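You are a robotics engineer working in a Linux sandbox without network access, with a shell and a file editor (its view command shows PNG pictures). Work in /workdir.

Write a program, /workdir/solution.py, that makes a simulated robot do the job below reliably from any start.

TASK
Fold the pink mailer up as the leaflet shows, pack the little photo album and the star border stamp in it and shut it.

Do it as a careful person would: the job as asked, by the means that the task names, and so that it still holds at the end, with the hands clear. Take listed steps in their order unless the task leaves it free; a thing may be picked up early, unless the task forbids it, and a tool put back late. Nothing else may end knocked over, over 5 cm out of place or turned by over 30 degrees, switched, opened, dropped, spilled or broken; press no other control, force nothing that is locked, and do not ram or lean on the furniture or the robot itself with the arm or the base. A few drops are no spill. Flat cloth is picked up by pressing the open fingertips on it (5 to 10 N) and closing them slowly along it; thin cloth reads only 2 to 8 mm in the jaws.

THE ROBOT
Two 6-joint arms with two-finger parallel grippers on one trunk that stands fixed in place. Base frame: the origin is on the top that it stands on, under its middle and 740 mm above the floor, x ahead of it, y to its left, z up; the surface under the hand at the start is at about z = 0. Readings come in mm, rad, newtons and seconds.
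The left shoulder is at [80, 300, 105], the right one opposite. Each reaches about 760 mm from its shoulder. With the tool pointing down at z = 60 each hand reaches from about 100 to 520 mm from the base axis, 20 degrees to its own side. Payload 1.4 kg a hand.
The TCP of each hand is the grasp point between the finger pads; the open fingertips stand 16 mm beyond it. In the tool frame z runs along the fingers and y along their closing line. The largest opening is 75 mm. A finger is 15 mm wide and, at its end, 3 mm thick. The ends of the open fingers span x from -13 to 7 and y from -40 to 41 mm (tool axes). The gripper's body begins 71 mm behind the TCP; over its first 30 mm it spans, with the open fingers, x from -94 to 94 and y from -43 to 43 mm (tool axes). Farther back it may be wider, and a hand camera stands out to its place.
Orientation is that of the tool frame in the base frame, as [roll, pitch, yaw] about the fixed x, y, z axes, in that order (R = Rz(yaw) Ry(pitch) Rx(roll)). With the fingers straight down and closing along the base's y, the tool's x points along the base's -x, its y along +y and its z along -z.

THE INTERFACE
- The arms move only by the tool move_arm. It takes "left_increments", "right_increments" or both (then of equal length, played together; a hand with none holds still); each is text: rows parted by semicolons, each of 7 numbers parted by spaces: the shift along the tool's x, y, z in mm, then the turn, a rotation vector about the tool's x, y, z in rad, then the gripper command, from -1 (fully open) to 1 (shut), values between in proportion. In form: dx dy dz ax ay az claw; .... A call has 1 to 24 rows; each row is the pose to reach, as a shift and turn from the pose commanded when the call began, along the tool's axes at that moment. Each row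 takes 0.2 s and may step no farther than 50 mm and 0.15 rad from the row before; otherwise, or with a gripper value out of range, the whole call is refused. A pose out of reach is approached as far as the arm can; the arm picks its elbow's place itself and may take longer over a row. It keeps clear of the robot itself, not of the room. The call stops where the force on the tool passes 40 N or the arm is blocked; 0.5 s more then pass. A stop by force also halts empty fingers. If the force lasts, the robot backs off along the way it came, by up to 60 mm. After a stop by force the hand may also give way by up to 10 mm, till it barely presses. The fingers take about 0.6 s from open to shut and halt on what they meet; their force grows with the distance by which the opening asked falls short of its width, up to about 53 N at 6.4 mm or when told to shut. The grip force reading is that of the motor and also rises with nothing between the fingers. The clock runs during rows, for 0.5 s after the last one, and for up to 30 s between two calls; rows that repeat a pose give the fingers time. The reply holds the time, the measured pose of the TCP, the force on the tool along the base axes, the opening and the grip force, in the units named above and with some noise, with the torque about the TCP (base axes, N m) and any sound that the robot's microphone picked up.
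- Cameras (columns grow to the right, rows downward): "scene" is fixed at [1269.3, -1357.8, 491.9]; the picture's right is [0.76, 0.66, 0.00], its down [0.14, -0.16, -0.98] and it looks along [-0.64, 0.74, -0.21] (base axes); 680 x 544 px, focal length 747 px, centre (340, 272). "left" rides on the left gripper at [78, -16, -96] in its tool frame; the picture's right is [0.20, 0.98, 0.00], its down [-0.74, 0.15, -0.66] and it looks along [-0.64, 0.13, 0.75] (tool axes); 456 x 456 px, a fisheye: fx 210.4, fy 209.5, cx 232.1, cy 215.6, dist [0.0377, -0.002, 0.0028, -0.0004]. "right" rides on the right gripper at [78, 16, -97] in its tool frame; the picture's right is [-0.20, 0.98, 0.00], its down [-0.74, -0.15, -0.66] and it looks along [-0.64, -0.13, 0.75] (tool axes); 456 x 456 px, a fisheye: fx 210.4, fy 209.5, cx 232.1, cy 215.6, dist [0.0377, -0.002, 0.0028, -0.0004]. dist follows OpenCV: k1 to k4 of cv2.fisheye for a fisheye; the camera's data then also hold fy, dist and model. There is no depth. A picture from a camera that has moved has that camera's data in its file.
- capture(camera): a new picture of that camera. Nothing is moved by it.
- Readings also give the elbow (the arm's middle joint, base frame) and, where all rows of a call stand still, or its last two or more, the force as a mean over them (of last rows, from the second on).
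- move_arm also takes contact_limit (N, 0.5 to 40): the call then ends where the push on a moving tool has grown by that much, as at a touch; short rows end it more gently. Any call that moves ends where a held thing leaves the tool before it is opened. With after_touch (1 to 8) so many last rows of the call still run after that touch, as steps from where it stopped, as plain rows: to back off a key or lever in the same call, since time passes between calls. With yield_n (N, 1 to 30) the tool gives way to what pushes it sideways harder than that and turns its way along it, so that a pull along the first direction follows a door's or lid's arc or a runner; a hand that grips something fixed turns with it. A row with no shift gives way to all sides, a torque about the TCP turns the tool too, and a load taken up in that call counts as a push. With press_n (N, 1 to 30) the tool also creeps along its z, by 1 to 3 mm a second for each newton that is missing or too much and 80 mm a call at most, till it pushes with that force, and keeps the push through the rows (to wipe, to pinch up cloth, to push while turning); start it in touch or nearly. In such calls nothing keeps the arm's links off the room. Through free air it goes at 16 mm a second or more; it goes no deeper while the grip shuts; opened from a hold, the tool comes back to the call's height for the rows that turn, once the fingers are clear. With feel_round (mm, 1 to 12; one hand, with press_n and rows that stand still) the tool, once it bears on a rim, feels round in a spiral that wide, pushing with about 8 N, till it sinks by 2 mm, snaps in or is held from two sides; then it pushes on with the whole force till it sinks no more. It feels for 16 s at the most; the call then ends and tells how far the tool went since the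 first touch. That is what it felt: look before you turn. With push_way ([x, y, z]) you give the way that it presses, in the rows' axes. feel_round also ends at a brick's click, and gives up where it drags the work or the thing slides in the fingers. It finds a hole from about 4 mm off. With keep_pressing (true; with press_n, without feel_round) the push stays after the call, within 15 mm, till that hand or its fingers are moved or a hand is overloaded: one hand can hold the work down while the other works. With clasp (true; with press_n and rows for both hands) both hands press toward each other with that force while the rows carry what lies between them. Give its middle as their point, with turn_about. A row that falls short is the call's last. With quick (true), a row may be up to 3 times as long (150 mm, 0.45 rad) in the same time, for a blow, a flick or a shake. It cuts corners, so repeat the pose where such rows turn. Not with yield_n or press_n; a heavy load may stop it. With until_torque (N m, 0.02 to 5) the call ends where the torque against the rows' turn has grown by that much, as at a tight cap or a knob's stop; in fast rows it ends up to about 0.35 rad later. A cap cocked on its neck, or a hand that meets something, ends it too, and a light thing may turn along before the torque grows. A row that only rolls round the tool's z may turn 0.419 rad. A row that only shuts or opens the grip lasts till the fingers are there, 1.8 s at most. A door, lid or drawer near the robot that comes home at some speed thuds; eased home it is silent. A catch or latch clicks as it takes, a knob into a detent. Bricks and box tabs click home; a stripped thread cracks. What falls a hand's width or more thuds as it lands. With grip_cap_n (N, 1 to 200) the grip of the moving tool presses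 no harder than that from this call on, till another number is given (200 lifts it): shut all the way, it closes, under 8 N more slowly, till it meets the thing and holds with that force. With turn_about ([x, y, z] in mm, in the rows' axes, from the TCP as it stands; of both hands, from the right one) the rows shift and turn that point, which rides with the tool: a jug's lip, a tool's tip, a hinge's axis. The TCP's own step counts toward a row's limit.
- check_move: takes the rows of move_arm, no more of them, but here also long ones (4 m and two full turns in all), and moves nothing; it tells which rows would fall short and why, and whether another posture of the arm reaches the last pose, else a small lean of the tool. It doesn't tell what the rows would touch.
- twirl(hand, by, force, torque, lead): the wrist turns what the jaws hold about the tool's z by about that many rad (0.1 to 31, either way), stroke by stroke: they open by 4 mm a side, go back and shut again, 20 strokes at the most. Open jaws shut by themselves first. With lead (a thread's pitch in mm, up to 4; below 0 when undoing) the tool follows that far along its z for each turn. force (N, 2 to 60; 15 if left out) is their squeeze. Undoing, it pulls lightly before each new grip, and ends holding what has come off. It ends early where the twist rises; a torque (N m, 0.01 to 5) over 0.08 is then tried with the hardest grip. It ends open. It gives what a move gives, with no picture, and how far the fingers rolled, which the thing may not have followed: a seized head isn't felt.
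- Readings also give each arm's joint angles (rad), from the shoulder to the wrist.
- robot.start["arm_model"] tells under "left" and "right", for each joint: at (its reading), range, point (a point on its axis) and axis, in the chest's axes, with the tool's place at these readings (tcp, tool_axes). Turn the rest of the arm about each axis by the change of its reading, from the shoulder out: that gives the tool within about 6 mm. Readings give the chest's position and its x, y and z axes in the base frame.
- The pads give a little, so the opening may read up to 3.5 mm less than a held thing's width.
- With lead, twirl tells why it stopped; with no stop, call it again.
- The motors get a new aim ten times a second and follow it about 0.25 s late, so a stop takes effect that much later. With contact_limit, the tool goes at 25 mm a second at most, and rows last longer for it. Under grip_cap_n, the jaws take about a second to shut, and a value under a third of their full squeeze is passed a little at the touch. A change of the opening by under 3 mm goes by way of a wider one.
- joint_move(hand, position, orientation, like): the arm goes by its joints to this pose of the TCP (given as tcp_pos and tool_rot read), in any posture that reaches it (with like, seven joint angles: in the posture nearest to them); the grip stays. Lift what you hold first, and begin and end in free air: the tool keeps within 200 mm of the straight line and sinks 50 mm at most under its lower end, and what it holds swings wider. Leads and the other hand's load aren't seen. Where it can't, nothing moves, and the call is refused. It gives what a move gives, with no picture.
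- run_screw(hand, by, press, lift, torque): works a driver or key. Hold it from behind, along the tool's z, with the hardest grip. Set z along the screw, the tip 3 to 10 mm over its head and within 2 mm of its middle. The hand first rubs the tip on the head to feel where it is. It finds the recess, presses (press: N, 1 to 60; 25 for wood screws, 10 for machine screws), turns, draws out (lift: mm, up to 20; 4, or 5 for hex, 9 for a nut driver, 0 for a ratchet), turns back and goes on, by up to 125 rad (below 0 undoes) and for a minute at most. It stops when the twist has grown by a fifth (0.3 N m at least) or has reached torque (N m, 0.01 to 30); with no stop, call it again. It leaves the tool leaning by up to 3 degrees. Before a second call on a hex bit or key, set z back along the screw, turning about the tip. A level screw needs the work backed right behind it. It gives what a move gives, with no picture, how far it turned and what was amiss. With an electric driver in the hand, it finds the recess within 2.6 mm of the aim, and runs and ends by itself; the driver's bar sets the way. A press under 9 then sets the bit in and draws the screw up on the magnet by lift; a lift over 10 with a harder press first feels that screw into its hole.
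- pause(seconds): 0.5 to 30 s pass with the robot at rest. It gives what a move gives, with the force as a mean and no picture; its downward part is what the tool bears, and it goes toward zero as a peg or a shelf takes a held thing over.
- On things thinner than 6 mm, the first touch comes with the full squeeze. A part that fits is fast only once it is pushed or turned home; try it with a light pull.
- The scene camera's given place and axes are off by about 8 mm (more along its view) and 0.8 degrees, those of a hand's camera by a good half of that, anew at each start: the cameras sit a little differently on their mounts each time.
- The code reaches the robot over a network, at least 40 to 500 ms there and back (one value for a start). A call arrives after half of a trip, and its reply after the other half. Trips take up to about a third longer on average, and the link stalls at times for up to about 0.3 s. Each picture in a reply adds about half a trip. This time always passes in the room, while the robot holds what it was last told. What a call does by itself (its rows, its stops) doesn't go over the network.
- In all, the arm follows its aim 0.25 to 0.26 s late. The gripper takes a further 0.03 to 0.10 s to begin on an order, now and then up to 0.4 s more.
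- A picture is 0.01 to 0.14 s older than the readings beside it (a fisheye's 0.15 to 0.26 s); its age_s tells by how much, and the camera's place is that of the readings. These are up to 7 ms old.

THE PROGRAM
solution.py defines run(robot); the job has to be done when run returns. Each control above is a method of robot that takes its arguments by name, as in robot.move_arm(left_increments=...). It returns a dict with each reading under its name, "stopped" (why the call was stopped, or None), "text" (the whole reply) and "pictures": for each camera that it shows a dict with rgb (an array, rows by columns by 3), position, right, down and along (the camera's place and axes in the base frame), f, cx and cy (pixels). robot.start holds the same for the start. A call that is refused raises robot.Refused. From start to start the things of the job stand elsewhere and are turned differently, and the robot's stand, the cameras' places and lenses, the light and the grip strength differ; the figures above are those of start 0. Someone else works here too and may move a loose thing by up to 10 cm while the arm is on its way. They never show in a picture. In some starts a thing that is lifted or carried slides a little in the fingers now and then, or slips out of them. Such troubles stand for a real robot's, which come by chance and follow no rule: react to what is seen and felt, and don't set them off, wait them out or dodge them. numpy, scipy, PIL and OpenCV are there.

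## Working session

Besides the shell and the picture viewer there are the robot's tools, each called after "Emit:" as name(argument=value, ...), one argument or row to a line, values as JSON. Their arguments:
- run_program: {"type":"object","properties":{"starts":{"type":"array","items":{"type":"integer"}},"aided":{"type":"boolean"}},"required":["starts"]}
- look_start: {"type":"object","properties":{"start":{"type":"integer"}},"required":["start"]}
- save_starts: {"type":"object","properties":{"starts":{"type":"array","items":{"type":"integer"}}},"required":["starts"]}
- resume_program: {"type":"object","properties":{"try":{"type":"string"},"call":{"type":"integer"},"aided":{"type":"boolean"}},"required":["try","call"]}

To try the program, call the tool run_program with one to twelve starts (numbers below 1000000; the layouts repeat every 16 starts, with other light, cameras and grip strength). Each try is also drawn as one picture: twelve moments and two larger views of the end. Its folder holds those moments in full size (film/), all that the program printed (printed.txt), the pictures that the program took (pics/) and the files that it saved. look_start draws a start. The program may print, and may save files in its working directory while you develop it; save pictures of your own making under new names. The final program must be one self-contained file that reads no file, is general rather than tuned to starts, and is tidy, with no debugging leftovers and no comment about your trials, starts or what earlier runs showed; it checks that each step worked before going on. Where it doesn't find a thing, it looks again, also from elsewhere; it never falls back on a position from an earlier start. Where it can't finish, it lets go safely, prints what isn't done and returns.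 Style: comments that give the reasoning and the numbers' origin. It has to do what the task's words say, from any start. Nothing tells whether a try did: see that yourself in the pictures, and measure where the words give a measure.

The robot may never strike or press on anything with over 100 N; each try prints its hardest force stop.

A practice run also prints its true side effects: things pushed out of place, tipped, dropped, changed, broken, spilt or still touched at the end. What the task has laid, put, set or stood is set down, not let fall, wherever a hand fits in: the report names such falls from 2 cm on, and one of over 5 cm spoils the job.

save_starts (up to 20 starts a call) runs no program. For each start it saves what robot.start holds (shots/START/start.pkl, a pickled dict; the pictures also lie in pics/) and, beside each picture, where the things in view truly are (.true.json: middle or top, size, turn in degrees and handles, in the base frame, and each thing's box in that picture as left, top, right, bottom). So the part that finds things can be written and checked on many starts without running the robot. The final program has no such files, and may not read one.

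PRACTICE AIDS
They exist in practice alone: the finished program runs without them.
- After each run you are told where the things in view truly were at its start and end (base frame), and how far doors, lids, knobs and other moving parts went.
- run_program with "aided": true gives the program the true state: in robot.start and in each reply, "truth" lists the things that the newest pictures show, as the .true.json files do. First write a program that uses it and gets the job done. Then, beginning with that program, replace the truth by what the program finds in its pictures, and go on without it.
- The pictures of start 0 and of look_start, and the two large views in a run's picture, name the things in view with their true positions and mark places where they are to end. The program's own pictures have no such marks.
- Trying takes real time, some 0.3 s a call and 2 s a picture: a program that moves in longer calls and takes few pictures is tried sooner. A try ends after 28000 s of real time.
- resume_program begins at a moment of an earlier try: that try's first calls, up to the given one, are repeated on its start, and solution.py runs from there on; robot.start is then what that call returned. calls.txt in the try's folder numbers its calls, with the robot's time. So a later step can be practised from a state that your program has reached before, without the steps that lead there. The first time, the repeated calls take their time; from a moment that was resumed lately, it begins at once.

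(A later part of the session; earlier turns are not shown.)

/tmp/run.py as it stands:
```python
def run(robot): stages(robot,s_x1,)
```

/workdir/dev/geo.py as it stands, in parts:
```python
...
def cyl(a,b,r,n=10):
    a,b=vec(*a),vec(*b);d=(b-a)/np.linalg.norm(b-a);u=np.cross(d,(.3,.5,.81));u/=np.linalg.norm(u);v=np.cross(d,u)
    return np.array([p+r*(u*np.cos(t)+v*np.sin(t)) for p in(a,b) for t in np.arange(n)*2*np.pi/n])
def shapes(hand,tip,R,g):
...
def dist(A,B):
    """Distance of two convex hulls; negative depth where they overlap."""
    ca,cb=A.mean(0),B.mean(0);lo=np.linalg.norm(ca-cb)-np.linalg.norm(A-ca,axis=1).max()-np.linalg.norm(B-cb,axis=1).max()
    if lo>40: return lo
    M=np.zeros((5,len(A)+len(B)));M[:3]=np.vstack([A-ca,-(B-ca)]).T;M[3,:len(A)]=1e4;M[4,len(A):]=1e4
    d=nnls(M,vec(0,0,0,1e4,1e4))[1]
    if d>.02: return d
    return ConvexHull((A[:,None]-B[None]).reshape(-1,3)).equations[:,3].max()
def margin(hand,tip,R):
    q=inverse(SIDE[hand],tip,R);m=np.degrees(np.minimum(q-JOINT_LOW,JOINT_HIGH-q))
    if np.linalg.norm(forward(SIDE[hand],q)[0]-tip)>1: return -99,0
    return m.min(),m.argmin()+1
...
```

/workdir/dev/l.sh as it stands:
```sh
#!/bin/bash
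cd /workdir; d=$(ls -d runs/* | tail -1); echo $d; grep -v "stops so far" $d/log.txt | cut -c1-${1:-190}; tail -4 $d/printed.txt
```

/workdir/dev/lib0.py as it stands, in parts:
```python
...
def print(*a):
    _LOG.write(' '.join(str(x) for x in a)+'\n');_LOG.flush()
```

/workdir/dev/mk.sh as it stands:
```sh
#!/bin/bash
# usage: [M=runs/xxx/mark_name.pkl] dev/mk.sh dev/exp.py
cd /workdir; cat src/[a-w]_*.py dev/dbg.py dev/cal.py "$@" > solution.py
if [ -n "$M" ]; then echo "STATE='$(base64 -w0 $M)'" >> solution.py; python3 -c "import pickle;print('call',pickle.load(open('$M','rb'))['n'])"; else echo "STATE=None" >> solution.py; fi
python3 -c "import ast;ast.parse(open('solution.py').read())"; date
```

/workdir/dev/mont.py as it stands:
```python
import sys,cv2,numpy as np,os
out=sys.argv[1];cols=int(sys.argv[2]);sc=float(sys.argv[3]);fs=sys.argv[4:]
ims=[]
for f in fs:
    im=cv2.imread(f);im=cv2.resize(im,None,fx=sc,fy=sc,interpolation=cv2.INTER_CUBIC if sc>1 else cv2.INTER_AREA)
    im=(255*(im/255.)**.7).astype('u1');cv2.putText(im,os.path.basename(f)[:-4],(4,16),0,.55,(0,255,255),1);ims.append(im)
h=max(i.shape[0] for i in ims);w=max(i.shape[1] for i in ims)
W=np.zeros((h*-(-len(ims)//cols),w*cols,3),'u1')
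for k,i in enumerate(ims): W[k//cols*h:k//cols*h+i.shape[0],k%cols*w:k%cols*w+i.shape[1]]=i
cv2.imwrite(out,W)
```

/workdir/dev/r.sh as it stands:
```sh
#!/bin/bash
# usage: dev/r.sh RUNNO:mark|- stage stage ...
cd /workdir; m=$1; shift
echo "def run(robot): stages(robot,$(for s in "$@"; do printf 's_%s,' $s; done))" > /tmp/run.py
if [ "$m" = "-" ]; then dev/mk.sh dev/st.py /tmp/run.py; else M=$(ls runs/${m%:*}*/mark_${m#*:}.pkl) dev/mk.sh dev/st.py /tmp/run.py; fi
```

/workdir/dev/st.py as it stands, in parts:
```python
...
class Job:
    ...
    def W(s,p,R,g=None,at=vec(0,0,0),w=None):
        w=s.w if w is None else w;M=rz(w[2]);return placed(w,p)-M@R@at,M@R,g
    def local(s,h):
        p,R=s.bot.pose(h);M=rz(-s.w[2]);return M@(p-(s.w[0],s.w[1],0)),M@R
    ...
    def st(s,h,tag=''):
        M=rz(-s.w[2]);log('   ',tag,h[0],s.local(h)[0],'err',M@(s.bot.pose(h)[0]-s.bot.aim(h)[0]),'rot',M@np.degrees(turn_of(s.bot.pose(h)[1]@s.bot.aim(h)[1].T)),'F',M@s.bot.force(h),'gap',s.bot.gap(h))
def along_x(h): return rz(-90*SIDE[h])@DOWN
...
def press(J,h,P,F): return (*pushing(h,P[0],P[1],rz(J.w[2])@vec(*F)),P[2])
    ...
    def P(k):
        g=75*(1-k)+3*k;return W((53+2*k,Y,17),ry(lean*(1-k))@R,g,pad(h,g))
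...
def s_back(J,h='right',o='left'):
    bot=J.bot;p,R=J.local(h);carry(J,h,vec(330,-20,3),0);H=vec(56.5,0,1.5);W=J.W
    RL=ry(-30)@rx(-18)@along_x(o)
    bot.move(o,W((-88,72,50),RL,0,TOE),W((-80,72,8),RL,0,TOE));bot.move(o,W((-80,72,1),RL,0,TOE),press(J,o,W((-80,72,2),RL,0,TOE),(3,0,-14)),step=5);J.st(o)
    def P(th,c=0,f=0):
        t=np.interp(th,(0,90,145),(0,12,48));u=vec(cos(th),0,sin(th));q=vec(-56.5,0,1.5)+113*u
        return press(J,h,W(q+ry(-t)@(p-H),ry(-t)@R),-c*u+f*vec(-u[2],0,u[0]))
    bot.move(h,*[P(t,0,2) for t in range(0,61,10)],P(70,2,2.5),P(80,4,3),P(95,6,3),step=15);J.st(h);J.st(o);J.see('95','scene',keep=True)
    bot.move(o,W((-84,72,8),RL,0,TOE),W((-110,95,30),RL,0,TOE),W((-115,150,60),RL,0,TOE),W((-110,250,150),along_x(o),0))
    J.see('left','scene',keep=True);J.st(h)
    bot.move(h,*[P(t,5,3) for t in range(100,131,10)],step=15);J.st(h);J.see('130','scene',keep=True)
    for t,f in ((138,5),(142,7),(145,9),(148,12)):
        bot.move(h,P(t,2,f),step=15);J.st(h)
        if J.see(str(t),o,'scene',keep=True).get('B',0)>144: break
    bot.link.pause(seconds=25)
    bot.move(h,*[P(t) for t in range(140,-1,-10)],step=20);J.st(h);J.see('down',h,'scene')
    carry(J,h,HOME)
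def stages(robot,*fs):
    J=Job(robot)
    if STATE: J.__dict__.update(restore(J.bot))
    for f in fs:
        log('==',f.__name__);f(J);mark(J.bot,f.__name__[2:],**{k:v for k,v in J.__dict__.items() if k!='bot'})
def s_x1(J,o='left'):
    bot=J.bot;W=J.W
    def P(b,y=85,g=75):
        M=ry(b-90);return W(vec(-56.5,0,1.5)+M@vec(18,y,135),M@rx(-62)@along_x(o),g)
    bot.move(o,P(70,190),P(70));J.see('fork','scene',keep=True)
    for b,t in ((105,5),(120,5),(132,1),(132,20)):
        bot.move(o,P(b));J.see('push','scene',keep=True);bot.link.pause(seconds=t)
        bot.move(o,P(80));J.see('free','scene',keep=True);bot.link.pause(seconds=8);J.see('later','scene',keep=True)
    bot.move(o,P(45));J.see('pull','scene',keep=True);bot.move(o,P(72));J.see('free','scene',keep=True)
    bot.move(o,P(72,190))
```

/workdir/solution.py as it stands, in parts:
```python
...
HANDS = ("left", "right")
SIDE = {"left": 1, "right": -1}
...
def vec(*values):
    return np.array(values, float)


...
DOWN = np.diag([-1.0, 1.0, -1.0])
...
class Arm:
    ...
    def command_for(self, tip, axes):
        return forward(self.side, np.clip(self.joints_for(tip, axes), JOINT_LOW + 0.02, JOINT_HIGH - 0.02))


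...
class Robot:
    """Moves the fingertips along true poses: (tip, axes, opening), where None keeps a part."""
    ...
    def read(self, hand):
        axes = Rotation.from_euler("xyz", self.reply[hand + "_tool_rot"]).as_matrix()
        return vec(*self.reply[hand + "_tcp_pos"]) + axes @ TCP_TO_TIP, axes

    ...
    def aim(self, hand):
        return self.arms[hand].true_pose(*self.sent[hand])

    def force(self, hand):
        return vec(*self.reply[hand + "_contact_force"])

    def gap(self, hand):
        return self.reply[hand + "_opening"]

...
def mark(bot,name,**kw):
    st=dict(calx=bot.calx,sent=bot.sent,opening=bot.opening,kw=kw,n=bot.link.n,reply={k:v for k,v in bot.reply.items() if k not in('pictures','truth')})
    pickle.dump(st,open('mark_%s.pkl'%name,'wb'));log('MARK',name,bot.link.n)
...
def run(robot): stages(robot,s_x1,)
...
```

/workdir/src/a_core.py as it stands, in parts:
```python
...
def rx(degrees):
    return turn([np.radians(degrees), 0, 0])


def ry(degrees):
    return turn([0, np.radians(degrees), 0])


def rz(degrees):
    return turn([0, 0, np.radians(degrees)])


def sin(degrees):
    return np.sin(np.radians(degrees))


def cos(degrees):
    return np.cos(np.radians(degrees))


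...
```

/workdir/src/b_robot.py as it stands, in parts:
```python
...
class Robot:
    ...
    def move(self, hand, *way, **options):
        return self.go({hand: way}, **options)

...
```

```bash
cd /workdir; python3 - <<'E'
s=open('dev/st.py').read()
s=s.replace("""        log('==',f.__name__);f(J);mark(""","""        log('==',f.__name__)
        try: f(J)
        except Exception as e:
            import traceback;log('FAIL',repr(e),[(t.name,t.lineno) for t in traceback.extract_tb(e.__traceback__)][1:4]);return
        mark(""")
open('dev/st.py','w').write(s)
E
cat > dev/dry.py <<'E'
"""Dry run of solution.py against an ideal robot: prints joint margins, arm distances per call."""
import os,sys
exec(open('/workdir/dev/geo.py').read())
os.makedirs('/tmp/dry',exist_ok=True);os.chdir('/tmp/dry')
exec(open('/workdir/solution.py').read())
_log=log
def log(*a):
    if a[0] in('==','FAIL'): print(*a)
class Fake:
    Refused=Exception
    start={h+k:v for h in HANDS for k,v in(('_tcp_pos',[300,300*SIDE[h],130]),('_tool_rot',[3.14,0,3.14]),('_opening',75),('_contact_force',[0,0,0]))}
    def pause(s,**a): return {'text':''}
Robot.read=lambda s,h:s.sent[h] if hasattr(s,'sent') else (vec(300,300*SIDE[h],130),DOWN)
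Robot.gap=lambda s,h:max(2.6,s.opening[h]) if hasattr(s,'opening') else 75
def play(s,rows,options):
    s.link.n+=1;worst={};near=(999,);low=(999,);wr=999;mast=(999,)
    for i in range(len(next(iter(rows.values())))):
        for h in rows:
            tip,R,g=rows[h][i];s.sent[h]=s.arms[h].command_for(tip,R);s.opening[h]=g
            worst[h]=min(worst.get(h,(999,)),(*margin(h,tip,R),i))
        if i%2 and i<len(rows[h])-1: continue
        S={h:shapes(h,*s.aim(h),s.opening[h]) for h in HANDS}
        near=min(near,min((round(dist(u,v)),a,b,i) for a,u in S['left'].items() for b,v in S['right'].items()))
        low=min(low,min((round(v[:,2].min()),h,a,i) for h in rows for a,v in S[h].items() if a[:3]!='fin'))
        mast=min(mast,min((round(dist(v,m)),h,a,i) for h in rows for a,v in S[h].items() for m in(cyl((-10,0,0),(-10,0,85),55,16),cyl((-10,0,80),(-110,0,500),20))))
        wr=min(wr,np.linalg.norm(np.subtract(*[s.aim(h)[0]-s.aim(h)[1]@vec(44,0,167) for h in HANDS])))
    o=['%s J%d %.0f @%d'%(h[0],m[1],m[0],m[2]) for h,m in worst.items() if m[0]<6]
    if near[0]<25: o.append('arms %s'%(near,))
    if low[0]<8: o.append('table %s'%(low,))
    if mast[0]<15: o.append('mast %s'%(mast,))
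    if wr<200: o.append('wrists %.0f'%wr)
    f=sys._getframe()
    while f.f_code.co_name in('play','go','move'): f=f.f_back
    if o: print('[%d]'%s.link.n,f.f_code.co_name,f.f_lineno-f.f_code.co_firstlineno,*o)
    return True
Robot.play=play
def see(s,tag,*c,keep=False,**k): s.bot.link.n+=len(c);return dict(s.ang)
Job.see=see;DRY=True
run(Fake())
E
dev/r.sh 024:back x1; python3 dev/dry.py
```

```text
call 109
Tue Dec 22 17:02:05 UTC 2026
== s_x1
[110] s_x1 4 l J6 -6 @9
[144] s_x1 9 l J6 -3 @3
```

```bash
cd /workdir; sed -i 's/M@rx(-62)@along_x(o)/M@rx(-50)@along_x(o)/; s/vec(18,y,135)/vec(18,y,128)/; s/def P(b,y=85/def P(b,y=95/; s/P(70,190)/P(70,160)/; s/P(72,190)/P(72,160)/' dev/st.py; dev/r.sh 024:back x1; python3 dev/dry.py
```

```text
call 109
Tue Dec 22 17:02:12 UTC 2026
== s_x1
[110] s_x1 4 l J4 4 @0
[126] s_x1 6 l J4 -1 @7
[133] s_x1 6 l J4 -1 @7
```

Emit:
resume_program(
  try="024_start11",
  call=109,
  aided=true,
)

```text
start 11: the program ran to its end; ended at 290 s after 35 calls; force stops 0; side effects: swap box front is still touched; picture: runs/026_start11/film.png
truly, at the start (base frame, mm): pink mailer middle [224.0, -24.0, 2.0], turned 68.0 degrees; little photo album middle [201.0, -413.0, 10.0], turned 134.0 degrees; pink mailer inside top [220.0, -22.0, 3.0], turned 68.0 degrees; star border stamp middle [283.0, 299.0, 11.0], turned 151.0 degrees; pink mailer right inner wall middle [295.0, 151.0, 2.0], turned to 0.0 degrees (shut 90.0, open 0.0); pink mailer right wall top middle [282.0, 120.0, 2.0], turned to 0.0 degrees (shut 90.0, open 0.0); pink mailer right outer wall middle [269.0, 87.0, 2.0], turned to -0.0 degrees (shut 90.0, open 0.0); pink mailer right front ear middle [345.0, 45.0, 2.0], turned to -0.0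 degrees (shut 90.0, open 0.0); pink mailer right back ear middle [185.0, 111.0, 2.0], turned to 0.0 degrees (shut 90.0, open 0.0); pink mailer left inner wall middle [152.0, -199.0, 2.0], turned to 0.0 degrees (shut 90.0, open 0.0); pink mailer left wall top middle [165.0, -167.0, 2.0], turned to 0.0 degrees (shut 90.0, open 0.0); pink mailer left front ear middle [262.0, -158.0, 2.0], turned to -0.0 degrees (shut 90.0, open 0.0); pink mailer right lid wing middle [100.0, 135.0, 2.0], turned to 0.0 degrees (shut 90.0, open 0.0); pink mailer left outer wall middle [178.0, -135.0, 2.0], turned to -0.0 degrees (shut 90.0, open 0.0); pink mailer front wall middle [305.0, -57.0, 2.0], turned to 0.0 degrees (shut 90.0, open 0.0); pink mailer back wall middle [142.0, 10.0, 2.0], turned to -0.0 degrees (shut 90.0, open 0.0)
truly, at the end (base frame, mm): pink mailer middle [292.0, -1.0, 4.0], turned 89.0 degrees; little photo album middle [201.0, -413.0, 10.0], turned 134.0 degrees; pink mailer inside top [288.0, 0.0, 5.0], turned 89.0 degrees; star border stamp middle [283.0, 299.0, 11.0], turned 151.0 degrees; pink mailer left front ear middle [348.0, -112.0, 33.0], turned to 0.4 degrees (shut 90.0, open 0.0); pink mailer front wall middle [351.0, -2.0, 36.0], turned to 84.4 degrees (shut 90.0, open 0.0); pink mailer right lid wing middle [193.0, 101.0, 112.0], turned to 0.6 degrees (shut 90.0, open 0.0); pink mailer left outer wall middle [289.0, -121.0, 3.0], turned to 0.7 degrees (shut 90.0, open 0.0); pink mailer left wall top middle [288.0, -155.0, 3.0], turned to -0.0 degrees (shut 90.0, open 0.0); pink mailer right back ear middle [224.0, 111.0, 31.0], turned to 1.2 degrees (shut 90.0, open 0.0); pink mailer left back ear middle [218.0, -109.0, 28.0], turned to 0.1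 degrees (shut 90.0, open 0.0); pink mailer left inner wall middle [287.0, -190.0, 3.0], turned to -0.0 degrees (shut 90.0, open 0.0); pink mailer back wall middle [220.0, 1.0, 30.0], turned to 62.3 degrees (shut 90.0, open 0.0); pink mailer right wall top middle [296.0, 154.0, 6.0], turned to -0.1 degrees (shut 90.0, open 0.0); pink mailer right inner wall middle [297.0, 188.0, 6.0], turned to -0.0 degrees (shut 90.0, open 0.0); pink mailer right outer wall middle [295.0, 119.0, 5.0], turned to 0.3 degrees (shut 90.0, open 0.0)
truly, parts that move: pink mailer right inner wall turns from 90 (shut) to 0 (open) degrees: 0 at the start, 0 to 0 on the way, -0 at the end; pink mailer right wall top turns from 90 (shut) to 0 (open) degrees: 0 at the start, -0.1 to 0 on the way, -0.1 at the end; pink mailer right outer wall turns from 90 (shut) to 0 (open) degrees: -0 at the start, -0 to 0.3 on the way, 0.3 at the end; pink mailer right front ear turns from 90 (shut) to 0 (open) degrees: -0 at the start, -0 to 0.9 on the way, 0.8 at the end; pink mailer right back ear turns from 90 (shut) to 0 (open) degrees: 0 at the start, 0 to 1.4 on the way, 1.2 at the end; pink mailer left inner wall turns from 90 (shut) to 0 (open) degrees: 0 at the start, 0 to 0 on the way, -0 at the end; pink mailer left wall top turns from 90 (shut) to 0 (open) degrees: 0 at the start, 0 to 0 on the way, -0 at the end; pink mailer left front ear turns from 90 (shut) to 0 (open) degrees: -0 at the start, -0 to 0.4 on the way, 0.4 at the end
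```

```bash
cd /workdir; dev/l.sh
```

```text
runs/026_start11
== s_x1
[111] fork B=70 F=84 L=14 be+=1 box=290,-2,3,0,2
[113] push B=92 F=84 L=14 be+=1 box=290,-2,3,0,2
[116] free B=84 F=84 L=14 be+=1 box=289,-2,3,0,2
[118] later B=84 F=84 L=14 be+=1 box=289,-2,3,0,1
[120] push F=84 L=16 be+=1 box=289,-2,3,0,1
[123] free B=84 F=84 L=16 be+=1 box=289,-2,3,0,1
[125] later B=84 F=84 L=16 be+=1 box=289,-2,3,0,1
[127] push F=84 L=16 be+=1 box=297,0,3,-6,1 w+=13
[130] free B=84 F=84 L=16 be+=1 box=292,0,3,-2,1 w+=2
[132] later B=84 F=84 L=16 be+=1 box=292,-1,3,-2,1 w+=2
[134] push F=85 L=16 be+=1 box=298,0,2,-6,1 w+=11
[137] free B=84 F=85 L=16 be+=1 box=293,-1,3,-2,1 w+=2
[139] later B=84 F=85 L=16 be+=1 box=293,-1,3,-2,1 w+=2
[141] pull B=55 F=84 L=12 be+=1 box=292,-1,4,-2,1
[143] free B=62 F=84 L=12 be+=1 box=292,-1,4,-2,1
MARK x1 144
```

```bash
cd /workdir; python3 - <<'E'
import cv2,numpy as np,glob
f=sorted(glob.glob('runs/024_start11/v10[89]*.png'));print(f)
a=cv2.imread(f[0]);b=cv2.imread(f[1])[220:400,270:470]
a=cv2.resize(a,(720,720),interpolation=cv2.INTER_CUBIC);b=cv2.resize(b,None,fx=4,fy=4,interpolation=cv2.INTER_CUBIC)
cv2.imwrite('m.png',(255*(np.hstack([a,b])/255.)**.7).astype('u1'))
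E
```

```text
['runs/024_start11/v108_carried_r.png', 'runs/024_start11/v109_carried_s.png']
```

View /workdir/m.png

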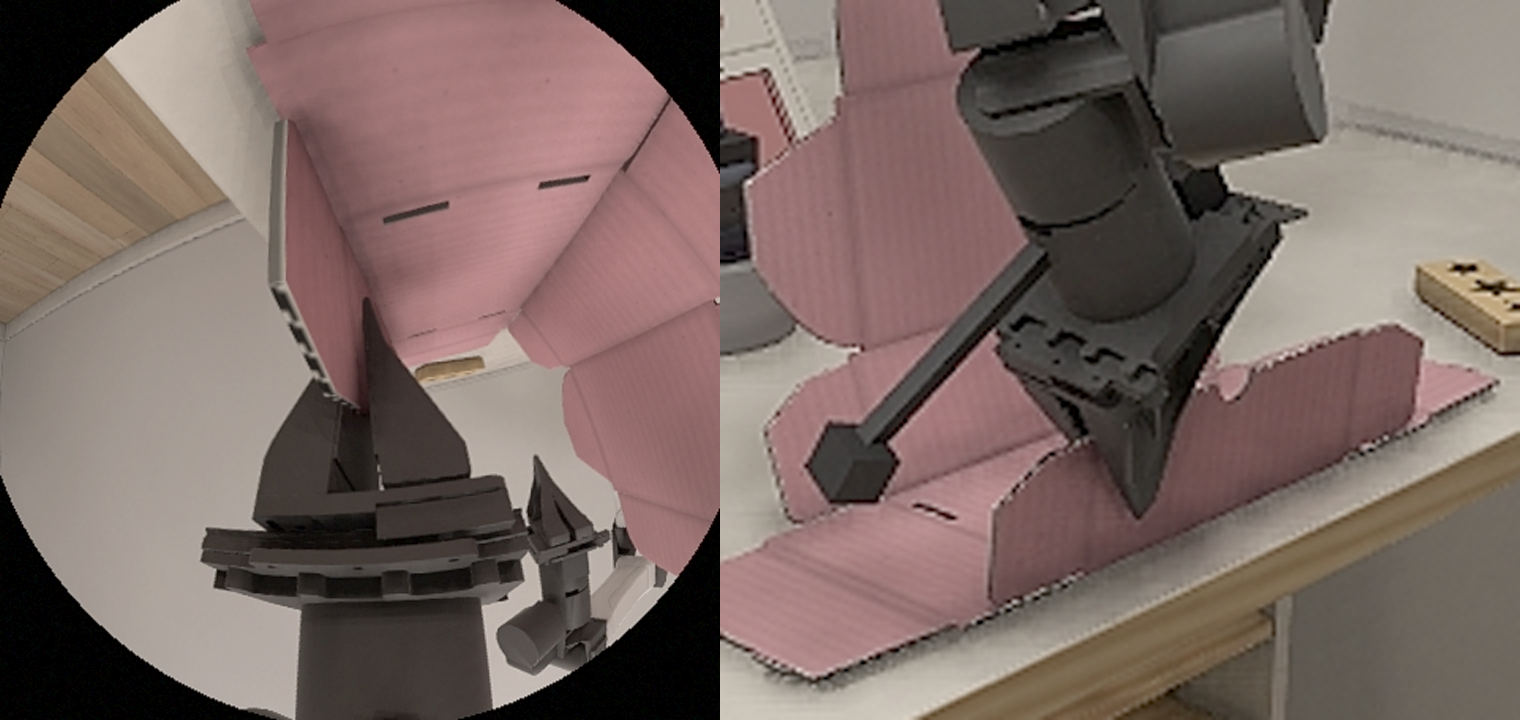

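```bash
cd /workdir; python3 - <<'E'
s=open('dev/st.py').read()
s=s[:s.index('def s_x1')]
s=s.replace("""    for t,f in ((138,5),(142,7),(145,9),(148,12)):
        bot.move(h,P(t,2,f),step=15);J.st(h)
        if J.see(str(t),o,'scene',keep=True).get('B',0)>144: break
""","""    for t,c,f in ((138,3,5),(140,7,8),(141,11,11)):
        bot.move(h,P(t,c,f),step=15);J.st(h)
        if J.see(str(t),o,'scene',keep=True).get('L',0)>3: break
""").replace("bot.move(h,*[P(t) for t in range(140,-1,-10)],step=20)","bot.move(h,*[P(t) for t in range(130,-1,-10)],step=20)")
s+='''def across(h,tilt=0): return rx(-tilt*SIDE[h])@DOWN
def s_ears(J,h='left',o='right'):
    bot=J.bot;W=J.W;s=SIDE[h]
    p,R=J.local(o);bot.move(o,press(J,o,W(p-(0,0,2),R),(0,0,-8)));J.see('pressed',o);J.st(o)
    def E(k,e,z,r=38):
        d=3+(4,8)[k<0]*abs(cos(e));return vec(k*(56.5-r*sin(e)+d*cos(e)),s*(85+r*cos(e)+d*sin(e)),z)
    R=rx(-42*s)@along_x(h)
    bot.move(h,W((0,s*190,150),R,0),W(E(1,-25,100),R,0),*[W(E(1,e,32),R) for e in range(-25,156,15)],step=20);J.st(h);J.see('fe',h,o,keep=True)
    bot.link.pause(seconds=8)
    bot.move(h,*[W(E(1,e,32),R) for e in (130,100,70)],W((0,s*150,90),R));J.see('fe free',h,o)
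    R=across(h,45)
    bot.move(h,W((-40,s*175,60),R),W((-95,s*165,16),R),W((-95,s*128,16),R),step=25)
    bot.move(h,*[W(E(-1,e,16),R) for e in range(-20,91,10)],step=15);J.st(h);J.see('be90',o,keep=True)
    bot.move(h,*[W(E(-1,e,14,np.interp(e,(90,155),(34,42))),rz(s*np.interp(e,(90,155),(0,15)))@R) for e in (100,115,130,145,155)],step=15);J.st(h);J.see('be',h,o,keep=True)
    bot.link.pause(seconds=8)
    bot.move(h,*[W(E(-1,e,16),R) for e in (130,100,70)],W((-20,s*150,60),R));J.see('be free',h,o,'scene')
'''
open('dev/st.py','w').write(s)
E
dev/r.sh 024:grip back ears; python3 dev/dry.py
```

```text
call 78
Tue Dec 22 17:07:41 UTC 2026
== s_back
[87] s_back 8 l J4 -3 @11
[89] s_back 10 mast (-29, 'right', 'j5', 4)
[91] s_back 12 mast (-40, 'right', 'body', 1)
[94] s_back 12 mast (-48, 'right', 'body', 0)
[97] s_back 12 mast (-51, 'right', 'body', 0)
[101] s_back 15 mast (-39, 'right', 'body', 0)
== s_ears
[110] s_ears 6 l J4 2 @0
[111] s_ears 6 arms (20, 'body', 'body', 3)
```

Emit:
resume_program(
  try="024_start11",
  call=78,
  aided=true,
)

```text
start 11: the program ran to its end; ended at 235 s after 49 calls; force stops 0; side effects: swap box front is still touched; picture: runs/027_start11/film.png
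truly, at the start (base frame, mm): pink mailer middle [224.0, -24.0, 2.0], turned 68.0 degrees; little photo album middle [201.0, -413.0, 10.0], turned 134.0 degrees; pink mailer inside top [220.0, -22.0, 3.0], turned 68.0 degrees; star border stamp middle [283.0, 299.0, 11.0], turned 151.0 degrees; pink mailer right inner wall middle [295.0, 151.0, 2.0], turned to 0.0 degrees (shut 90.0, open 0.0); pink mailer right wall top middle [282.0, 120.0, 2.0], turned to 0.0 degrees (shut 90.0, open 0.0); pink mailer right outer wall middle [269.0, 87.0, 2.0], turned to -0.0 degrees (shut 90.0, open 0.0); pink mailer right front ear middle [345.0, 45.0, 2.0], turned to -0.0 degrees (shut 90.0, open 0.0); pink mailer right back ear middle [185.0, 111.0, 2.0], turned to 0.0 degrees (shut 90.0, open 0.0); pink mailer left inner wall middle [152.0, -199.0, 2.0], turned to 0.0 degrees (shut 90.0, open 0.0); pink mailer left wall top middle [165.0, -167.0, 2.0], turned to 0.0 degrees (shut 90.0, open 0.0); pink mailer left front ear middle [262.0, -158.0, 2.0], turned to -0.0 degrees (shut 90.0, open 0.0); pink mailer right lid wing middle [100.0, 135.0, 2.0], turned to 0.0 degrees (shut 90.0, open 0.0); pink mailer left outer wall middle [178.0, -135.0, 2.0], turned to -0.0 degrees (shut 90.0, open 0.0); pink mailer front wall middle [305.0, -57.0, 2.0], turned to 0.0 degrees (shut 90.0, open 0.0); pink mailer back wall middle [142.0, 10.0, 2.0], turned to -0.0 degrees (shut 90.0, open 0.0)
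truly, at the end (base frame, mm): pink mailer middle [286.0, -7.0, 2.0], turned 91.0 degrees; little photo album middle [201.0, -413.0, 10.0], turned 134.0 degrees; pink mailer inside top [282.0, -7.0, 3.0], turned 91.0 degrees; star border stamp middle [283.0, 299.0, 11.0], turned 151.0 degrees; pink mailer left front ear middle [347.0, -116.0, 32.0], turned to 0.4 degrees (shut 90.0, open 0.0); pink mailer front wall middle [345.0, -6.0, 33.0], turned to 85.2 degrees (shut 90.0, open 0.0); pink mailer right wall top middle [283.0, 148.0, 2.0], turned to -0.1 degrees (shut 90.0, open 0.0); pink mailer right inner wall middle [282.0, 182.0, 2.0], turned to -0.0 degrees (shut 90.0, open 0.0); pink mailer right outer wall middle [283.0, 113.0, 2.0], turned to 0.2 degrees (shut 90.0, open 0.0); pink mailer right back ear middle [245.0, 80.0, 36.0], turned to 82.5 degrees (shut 90.0, open 0.0); pink mailer left outer wall middle [288.0, -127.0, 2.0], turned to 0.2 degrees (shut 90.0, open 0.0); pink mailer right front ear middle [318.0, 80.0, 34.0], turned to 86.4 degrees (shut 90.0, open 0.0); pink mailer right lid wing middle [202.0, 91.0, 117.0], turned to 1.0 degrees (shut 90.0, open 0.0); pink mailer left wall top middle [289.0, -162.0, 2.0], turned to -0.0 degrees (shut 90.0, open 0.0); pink mailer left back ear middle [225.0, -118.0, 31.0], turned to 0.0 degrees (shut 90.0, open 0.0); pink mailer back wall middle [222.0, -9.0, 32.0], turned to 77.2 degrees (shut 90.0, open 0.0)
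truly, parts that move: pink mailer right inner wall turns from 90 (shut) to 0 (open) degrees: 0 at the start, 0 to 0 on the way, -0 at the end; pink mailer right wall top turns from 90 (shut) to 0 (open) degrees: 0 at the start, -0.1 to 0 on the way, -0.1 at the end; pink mailer right outer wall turns from 90 (shut) to 0 (open) degrees: -0 at the start, -0 to 1.5 on the way, 0.2 at the end; pink mailer right front ear turns from 90 (shut) to 0 (open) degrees: -0 at the start, -0 to 145.8 on the way, 86.4 at the end; pink mailer right back ear turns from 90 (shut) to 0 (open) degrees: 0 at the start, 0 to 139.5 on the way, 82.5 at the end; pink mailer left inner wall turns from 90 (shut) to 0 (open) degrees: 0 at the start, 0 to 0 on the way, -0 at the end; pink mailer left wall top turns from 90 (shut) to 0 (open) degrees: 0 at the start, 0 to 0 on the way, -0 at the end; pink mailer left front ear turns from 90 (shut) to 0 (open) degrees: -0 at the start, -0 to 0.4 on the way, 0.4 at the end
```

```bash
cd /workdir; dev/l.sh
```

```text
runs/027_start11
== s_back
[81] carried B=2 F=83 box=328,-14,3,2,2
     r [ 60.1 -59.7  24.3] err [-2.3  0.2  0.9] rot [ 0.4  0.9 -0.7] F [1.4 0.7 1.3] gap 2.5
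     l [-79.6  66.5   6.1] err [ 14.5 -14.   15.8] rot [-3.3 -4.7  0.4] F [-6.5  0.7 19.2] gap 0.1
     r [-63.8 -53.4 136.5] err [23.9 13.5 12.8] rot [ 2.9 -6.   0.9] F [2.8 0.8 6.8] gap 2.8
     l [-79.7  66.1   6.1] err [ 14.4 -14.3  15.8] rot [-3.5 -4.7  0.3] F [-4.9  0.5 17.7] gap 0.1
[85] 95 B=91 F=14 box=272,-17,58,1,91 fe+=1 out+=2
[87] left B=91 F=14 box=272,-17,58,1,91 fe+=1 out+=2
     r [-64.1 -53.4 136.6] err [23.7 13.4 12.9] rot [ 2.9 -5.9  1. ] F [ 1.2 -0.   7.5] gap 2.3
     r [-141.1  -50.5  109.4] err [ 4.5 15.1 14.2] rot [ 4.  -1.6  0.7] F [-1.7  0.8  6.6] gap 2.3
[89] 130 B=130 F=-4 box=240,-18,45,1,130 fe+=1
     r [-156.   -50.2   97.1] err [ 5.4 12.4 15.5] rot [ 3.7 -2.5 -0.2] F [-1.7  0.7  8. ] gap 2.3
[92] 138 B=137 F=-7 L=2 box=236,-18,41,1,139 out-=-2
     r [-158.8  -50.8   93.2] err [ 8.1 19.7 23.2] rot [ 6.  -3.3 -0. ] F [-4.3  0.8 12.3] gap 2.9
[95] 140 B=138 F=-6 L=2 box=235,-18,40,1,140 out-=-3
     r [-161.5  -51.    90. ] err [ 9.4 27.8 29.7] rot [ 7.9 -3.9  0.2] F [-5.3 -4.6 18.1] gap 2.9
[98] 141 B=139 F=-6 L=2 box=234,-18,40,1,141 out-=-4
     r [ 59.8 -52.7  26.7] err [0.2 2.3 3.3] rot [ 0.7 -0.3 -0.4] F [ 1.3 -0.2  2.2] gap 2.5
[103] down B=68 F=83 box=330,-8,5,1,3 fe+=1
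[106] carried B=68 F=84 box=289,-1,4,0,2 fe+=1
     r [ 58.5 -56.   26. ] err [-1.1  0.6  1.3] rot [0.3 0.3 0.1] F [3.1 0.1 1.5] gap 2.5
MARK back 106
== s_ears
[108] pressed B=68 F=85 box=287,-3,2,-1,0 fe+=1
     r [ 58.7 -56.3  20.8] err [2.  7.1 4.7] rot [ 1.8 -0.4  0.1] F [ 0.5 -2.2  4.3] gap 2.5
     l [30.2 56.2 30. ] err [-4.3  2.9 -2. ] rot [ 0.7  0.9 -0.2] F [-2.   1.7 -1.2] gap 0.1
[112] fe B=69 F=85 box=286,-4,2,0,0 fe+=145
[116] fe free B=69 F=85 box=286,-4,2,0,0 fe+=86
     l [-20.5  90.1  15.1] err [-1.9  2.1 -0.9] rot [ 0.4  0.3 -0.3] F [-2.2  1.5 -0.2] gap 0.1
[119] be90 B=82 F=86 be+=84 box=288,-6,2,0,0 fe+=86
     l [-31.4  52.8  12.9] err [-1.9  1.5 -1.1] rot [ 0.1 -0.2 -0.8] F [ 2.2  3.1 -0.4] gap 0.1
[122] be B=77 F=85 be+=140 box=285,-8,2,2,0 fe+=90
[127] be free B=77 F=85 be+=82 box=286,-7,2,1,0 fe+=86
MARK ears 127
```

```bash
cd /workdir; cat >> dev/st.py <<'E'
def s_raise(J,h='left',o='right'):
    bot=J.bot;W=J.W;s=SIDE[h];R=across(h,52)
    bot.move(h,W((-50,s*180,110),R),W((-130,s*160,120),R),W((-130,s*118,120),R),W((-62,s*118,120),R),W((-80,s*150,120),R),W((0,s*255,40),R),W((10,s*250,9),R));J.see('Bup',o)
    p,S=J.local(o);M=rx(5*s);c=vec(0,-s*220,0)
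    bot.move(o,W(c+M@(p-c)+(0,0,6),M@S));J.see('tipped',o,h,keep=True);J.st(o)
    bot.move(h,W((10,s*203,9),R),step=15)
    bot.move(o,W(p,S),press(J,o,W(p,S),(0,0,-14)));J.see('down',o,h);J.st(o)
    bot.move(h,*[W((0,s*(88.2+112*cos(a)+4*sin(a)),1.5+112*sin(a)-4*cos(a)),R) for a in range(10,91,10)],step=20);J.see('up',h,o,'scene');J.st(h)
def s_roll(J,h='left',o='right'):
    bot=J.bot;W=J.W;s=SIDE[h]
    def P(b):
        r=np.interp(b,(0,90,135,180),(48,45,36,27));t=np.interp(b,(0,90,135,180),(52,15,8,0));l=np.interp(b,(0,70),(0,20))
        y=np.interp(b,(0,180),(88,81.4))-r*sin(b)+2*cos(b);z=65+r*cos(b)+2*sin(b);g=max(0,92-y)
        return W((-4,s*y,z),rx(-t*s)@ry(l)@DOWN,g,vec(0,-s*g/2,0))
    for bs in ((15,30,45),(60,75,90),(105,120),(135,150),(165,180)):
        if not bot.move(h,*map(P,bs),step=10,swing=.1): log('stopped')
        J.see(str(bs[-1]),h,o,keep=True);J.st(h)
    bot.move(h,(None,None,0),rest=2);J.see('pinch',h,o,'scene');J.st(h)
    bot.move(h,(None,None,40),rest=2);J.see('open',h,o);J.st(h)
E
dev/r.sh 027:ears raise roll; python3 dev/dry.py
```

```text
call 127
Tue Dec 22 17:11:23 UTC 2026
== s_raise
== s_roll
```

Emit:
resume_program(
  try="027_start11",
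  call=127,
  aided=true,
)

```text
start 11: the program ran to its end; ended at 263 s after 35 calls; force stops 1, the hardest at 42 N; side effects: swap box front is still touched; swap box right inner is still touched; picture: runs/028_start11/film.png
truly, at the start (base frame, mm): pink mailer middle [224.0, -24.0, 2.0], turned 68.0 degrees; little photo album middle [201.0, -413.0, 10.0], turned 134.0 degrees; pink mailer inside top [220.0, -22.0, 3.0], turned 68.0 degrees; star border stamp middle [283.0, 299.0, 11.0], turned 151.0 degrees; pink mailer right inner wall middle [295.0, 151.0, 2.0], turned to 0.0 degrees (shut 90.0, open 0.0); pink mailer right wall top middle [282.0, 120.0, 2.0], turned to 0.0 degrees (shut 90.0, open 0.0); pink mailer right outer wall middle [269.0, 87.0, 2.0], turned to -0.0 degrees (shut 90.0, open 0.0); pink mailer right front ear middle [345.0, 45.0, 2.0], turned to -0.0 degrees (shut 90.0, open 0.0); pink mailer right back ear middle [185.0, 111.0, 2.0], turned to 0.0 degrees (shut 90.0, open 0.0); pink mailer left inner wall middle [152.0, -199.0, 2.0], turned to 0.0 degrees (shut 90.0, open 0.0); pink mailer left wall top middle [165.0, -167.0, 2.0], turned to 0.0 degrees (shut 90.0, open 0.0); pink mailer left front ear middle [262.0, -158.0, 2.0], turned to -0.0 degrees (shut 90.0, open 0.0); pink mailer right lid wing middle [100.0, 135.0, 2.0], turned to 0.0 degrees (shut 90.0, open 0.0); pink mailer left outer wall middle [178.0, -135.0, 2.0], turned to -0.0 degrees (shut 90.0, open 0.0); pink mailer front wall middle [305.0, -57.0, 2.0], turned to 0.0 degrees (shut 90.0, open 0.0); pink mailer back wall middle [142.0, 10.0, 2.0], turned to -0.0 degrees (shut 90.0, open 0.0)
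truly, at the end (base frame, mm): pink mailer middle [281.0, -8.0, 2.0], turned 90.0 degrees; little photo album middle [201.0, -413.0, 10.0], turned 134.0 degrees; pink mailer inside top [277.0, -8.0, 3.0], turned 90.0 degrees; star border stamp middle [283.0, 298.0, 11.0], turned 151.0 degrees; pink mailer right wall top middle [280.0, 79.0, 66.0], turned to 74.2 degrees (shut 90.0, open 0.0); pink mailer right inner wall middle [281.0, 58.0, 42.0], turned to 70.7 degrees (shut 90.0, open 0.0); pink mailer right outer wall middle [280.0, 82.0, 33.0], turned to 88.2 degrees (shut 90.0, open 0.0); pink mailer right back ear middle [244.0, 77.0, 35.0], turned to 89.1 degrees (shut 90.0, open 0.0); pink mailer left front ear middle [341.0, -117.0, 32.0], turned to 0.4 degrees (shut 90.0, open 0.0); pink mailer front wall middle [341.0, -7.0, 33.0], turned to 84.4 degrees (shut 90.0, open 0.0); pink mailer left outer wall middle [282.0, -128.0, 2.0], turned to 0.4 degrees (shut 90.0, open 0.0); pink mailer right lid wing middle [206.0, 92.0, 119.0], turned to 1.4 degrees (shut 90.0, open 0.0); pink mailer back wall middle [220.0, -8.0, 33.0], turned to 81.0 degrees (shut 90.0, open 0.0); pink mailer left wall top middle [282.0, -162.0, 2.0], turned to 0.4 degrees (shut 90.0, open 0.0); pink mailer left back ear middle [221.0, -118.0, 31.0], turned to 0.1 degrees (shut 90.0, open 0.0); pink mailer lid middle [207.0, -8.0, 118.0], turned to 0.5 degrees (shut 90.0, open 0.0)
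truly, parts that move: pink mailer right inner wall turns from 90 (shut) to 0 (open) degrees: 0 at the start, 0 to 70.7 on the way, 70.7 at the end; pink mailer right wall top turns from 90 (shut) to 0 (open) degrees: 0 at the start, -0.1 to 78.4 on the way, 74.2 at the end; pink mailer right outer wall turns from 90 (shut) to 0 (open) degrees: -0 at the start, -0 to 92 on the way, 88.2 at the end; pink mailer right front ear turns from 90 (shut) to 0 (open) degrees: -0 at the start, -0 to 145.8 on the way, 89.2 at the end; pink mailer right back ear turns from 90 (shut) to 0 (open) degrees: 0 at the start, 0 to 139.5 on the way, 89.1 at the end; pink mailer left inner wall turns from 90 (shut) to 0 (open) degrees: 0 at the start, 0 to 0.3 on the way, 0.3 at the end; pink mailer left wall top turns from 90 (shut) to 0 (open) degrees: 0 at the start, 0 to 0.4 on the way, 0.4 at the end; pink mailer left front ear turns from 90 (shut) to 0 (open) degrees: -0 at the start, -0 to 0.5 on the way, 0.4 at the end
```

```bash
cd /workdir; dev/l.sh
```

```text
runs/028_start11
== s_raise
[129] Bup B=81 F=85 box=286,-7,2,1,0 fe+=86
[132] tipped B=79 F=78 box=287,-7,16,0,8 fe+=86 out-=2
     r [ 59.5 -59.7  38.4] err [ 1.  -1.3 -2.1] rot [-0.9  0.4 -0.4] F [0.  0.1 0. ] gap 2.5
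[136] down B=78 F=85 be+=82 box=286,-8,2,0,0 fe+=86 in+=4 out+=8 top+=4
     r [ 57.7 -57.2  18.9] err [ 6.8 14.1 10.9] rot [ 3.6 -1.2  0.6] F [-0.2 -1.1 12.2] gap 2.5
[140] up F=85 be+=88 box=285,-8,2,0,0 fe+=89 in+=6 out+=84 top+=7 w+=2
     l [ -0.3  91.8 111.4] err [-1.3 -0.4 -2.1] rot [ 0.2 -0.2  0.2] F [2.4 0.7 0.5] gap 0.0
MARK raise 140
== s_roll
[143] 45 B=78 F=85 be+=92 box=285,-8,2,0,0 fe+=91 in+=14 out+=90 top+=32 w+=1
     l [-5.2 67.6 91.8] err [-1.2 -2.8  2.8] rot [-1.1  0.5  0.2] F [-2.7  1.5  1.1] gap 37.0
[146] 90 B=78 F=85 be+=97 box=285,-8,2,0,0 fe+=99 in+=10 out+=91 top+=63 w+=1
     l [-7.6 60.9 72.7] err [-3.6 -4.  12.4] rot [-1.9  1.7  1.3] F [ 7.6  2.7 19.1] gap 52.0
[149] 120 B=78 F=85 be+=101 box=285,-8,2,0,0 fe+=116 in+=8 out+=92 top+=67 w+=1
     l [-10.1  64.6  64.4] err [-6.1 -5.5 21.1] rot [-3.2  2.7  2. ] F [11.   4.  31.7] gap 42.6
   [150] stopped in row 2 (left hand): the force on the tool passed its limit at 42 N (the readings are from after the stop); the commanded pose is now the measured one
stopped
[152] 150 B=79 F=84 be+=100 box=281,-9,2,1,0 fe+=106 in+=10 out+=92 top+=69 w+=1
     l [-17.3  69.   69.5] err [0. 0. 0.] rot [0. 0. 0.] F [ 3.6  0.7 11. ] gap 27.4
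[155] 180 B=80 F=84 be+=102 box=281,-9,2,1,0 fe+=108 in+=14 out+=92 top+=74 w+=1
     l [-19.5  77.3  59.7] err [-15.5  -8.5  21.7] rot [-3.6  5.   2.6] F [11.   1.3 35.8] gap 13.3
[159] pinch B=80 F=84 be+=104 box=280,-9,2,1,0 fe+=105 in+=9 out+=92 top+=78 w+=1
     l [-15.4  81.3  60. ] err [-17.9  -5.4  22. ] rot [-2.6  5.6  2.5] F [11.5  0.8 33.4] gap 0.1
[162] open B=81 F=84 be+=89 box=281,-8,2,0,0 fe+=89 in+=71 out+=88 top+=74 w+=1
     l [-2.5 83.2 36.3] err [-2.5 -2.5 -1.8] rot [-0.5  0.6  0.1] F [-2.1 -0.7  1.8] gap 40.1
MARK roll 162
```

```bash
cd /workdir; r=runs/028_start11; python3 dev/mont.py m.png 4 1 $r/v138_up_l.png $r/v142_45_l.png $r/v145_90_l.png $r/v148_120_l.png $r/v154_180_l.png $r/v157_pinch_l.png $r/v161_open_l.png $r/v149_120_r.png
```

```text
(no output)
```

View /workdir/m.png

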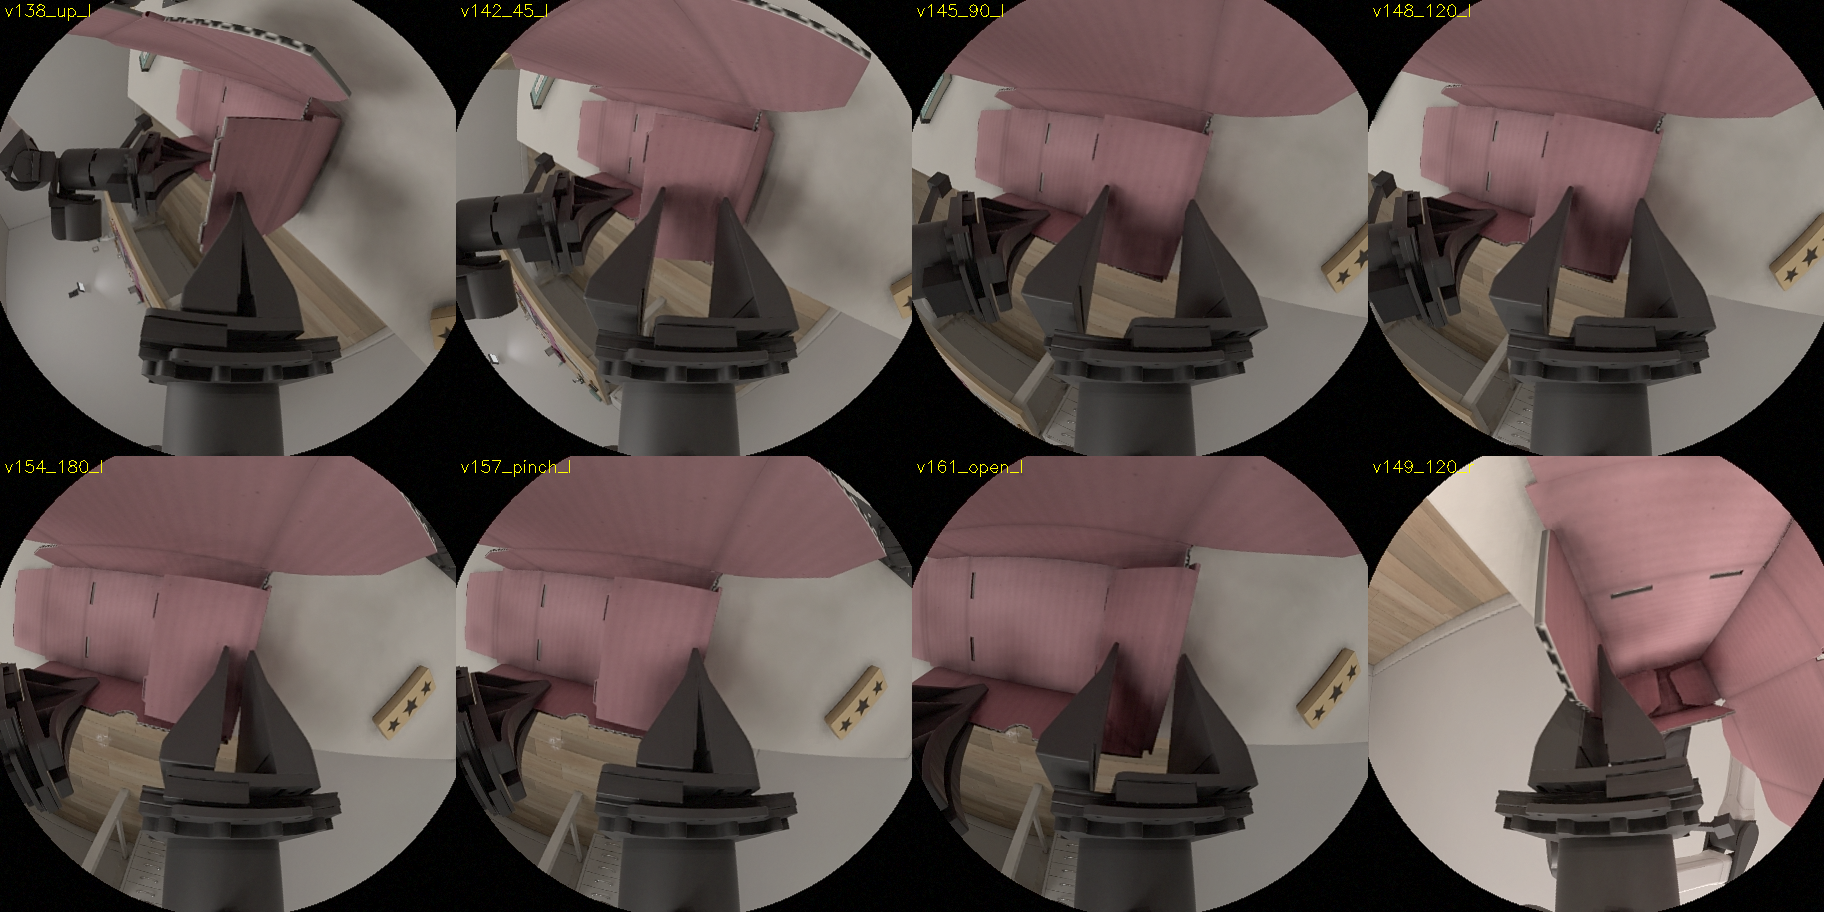

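```bash
cd /workdir; python3 - <<'E'
s=open('dev/st.py').read()
s=s.replace("g=max(0,92-y)","g=max(0,np.interp(b,(0,60,115,150,180),(90,106,104,94,92))-y)")
s=s.replace("if not bot.move(h,*map(P,bs),step=10,swing=.1): log('stopped')","assert bot.move(h,*map(P,bs),step=10,swing=.1)")
open('dev/st.py','w').write(s)
E
dev/r.sh 028:raise roll; python3 dev/dry.py
```

```text
call 140
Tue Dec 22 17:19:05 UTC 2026
== s_roll
```

Emit:
resume_program(
  try="028_start11",
  call=140,
  aided=true,
)

```text
start 11: the program ran to its end; ended at 261 s after 22 calls; force stops 0; side effects: swap box front is still touched; swap box right inner is still touched; picture: runs/029_start11/film.png
truly, at the start (base frame, mm): pink mailer middle [224.0, -24.0, 2.0], turned 68.0 degrees; little photo album middle [201.0, -413.0, 10.0], turned 134.0 degrees; pink mailer inside top [220.0, -22.0, 3.0], turned 68.0 degrees; star border stamp middle [283.0, 299.0, 11.0], turned 151.0 degrees; pink mailer right inner wall middle [295.0, 151.0, 2.0], turned to 0.0 degrees (shut 90.0, open 0.0); pink mailer right wall top middle [282.0, 120.0, 2.0], turned to 0.0 degrees (shut 90.0, open 0.0); pink mailer right outer wall middle [269.0, 87.0, 2.0], turned to -0.0 degrees (shut 90.0, open 0.0); pink mailer right front ear middle [345.0, 45.0, 2.0], turned to -0.0 degrees (shut 90.0, open 0.0); pink mailer right back ear middle [185.0, 111.0, 2.0], turned to 0.0 degrees (shut 90.0, open 0.0); pink mailer left inner wall middle [152.0, -199.0, 2.0], turned to 0.0 degrees (shut 90.0, open 0.0); pink mailer left wall top middle [165.0, -167.0, 2.0], turned to 0.0 degrees (shut 90.0, open 0.0); pink mailer left front ear middle [262.0, -158.0, 2.0], turned to -0.0 degrees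 (shut 90.0, open 0.0); pink mailer right lid wing middle [100.0, 135.0, 2.0], turned to 0.0 degrees (shut 90.0, open 0.0); pink mailer left outer wall middle [178.0, -135.0, 2.0], turned to -0.0 degrees (shut 90.0, open 0.0); pink mailer front wall middle [305.0, -57.0, 2.0], turned to 0.0 degrees (shut 90.0, open 0.0); pink mailer back wall middle [142.0, 10.0, 2.0], turned to -0.0 degrees (shut 90.0, open 0.0)
truly, at the end (base frame, mm): pink mailer middle [286.0, -7.0, 2.0], turned 89.0 degrees; little photo album middle [201.0, -413.0, 10.0], turned 134.0 degrees; pink mailer inside top [282.0, -7.0, 3.0], turned 89.0 degrees; star border stamp middle [283.0, 298.0, 11.0], turned 151.0 degrees; pink mailer right wall top middle [287.0, 80.0, 67.0], turned to 49.2 degrees (shut 90.0, open 0.0); pink mailer right inner wall middle [286.0, 60.0, 44.0], turned to 97.7 degrees (shut 90.0, open 0.0); pink mailer right outer wall middle [287.0, 82.0, 33.0], turned to 88.1 degrees (shut 90.0, open 0.0); pink mailer right front ear middle [321.0, 78.0, 34.0], turned to 89.2 degrees (shut 90.0, open 0.0); pink mailer right back ear middle [250.0, 78.0, 36.0], turned to 89.1 degrees (shut 90.0, open 0.0); pink mailer left front ear middle [344.0, -118.0, 32.0], turned to 0.4 degrees (shut 90.0, open 0.0); pink mailer front wall middle [345.0, -8.0, 33.0], turned to 85.3 degrees (shut 90.0, open 0.0); pink mailer left outer wall middle [285.0, -127.0, 2.0], turned to 0.7 degrees (shut 90.0, open 0.0); pink mailer right lid wing middle [212.0, 94.0, 118.0], turned to 1.4 degrees (shut 90.0, open 0.0); pink mailer back wall middle [224.0, -7.0, 33.0], turned to 80.2 degrees (shut 90.0, open 0.0); pink mailer left wall top middle [284.0, -162.0, 2.0], turned to 0.4 degrees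 (shut 90.0, open 0.0); pink mailer lid middle [210.0, -7.0, 118.0], turned to 0.9 degrees (shut 90.0, open 0.0)
truly, parts that move: pink mailer right inner wall turns from 90 (shut) to 0 (open) degrees: 0 at the start, 0 to 121.8 on the way, 97.7 at the end; pink mailer right wall top turns from 90 (shut) to 0 (open) degrees: 0 at the start, -0.1 to 69.2 on the way, 49.2 at the end; pink mailer right outer wall turns from 90 (shut) to 0 (open) degrees: -0 at the start, -0 to 90.5 on the way, 88.1 at the end; pink mailer right front ear turns from 90 (shut) to 0 (open) degrees: -0 at the start, -0 to 91.3 on the way, 89.2 at the end; pink mailer right back ear turns from 90 (shut) to 0 (open) degrees: 0 at the start, 0 to 93.7 on the way, 89.1 at the end; pink mailer left inner wall turns from 90 (shut) to 0 (open) degrees: 0 at the start, 0 to 0.3 on the way, 0.3 at the end; pink mailer left wall top turns from 90 (shut) to 0 (open) degrees: 0 at the start, 0 to 0.4 on the way, 0.4 at the end; pink mailer left front ear turns from 90 (shut) to 0 (open) degrees: -0 at the start, -0 to 0.5 on the way, 0.4 at the end
```

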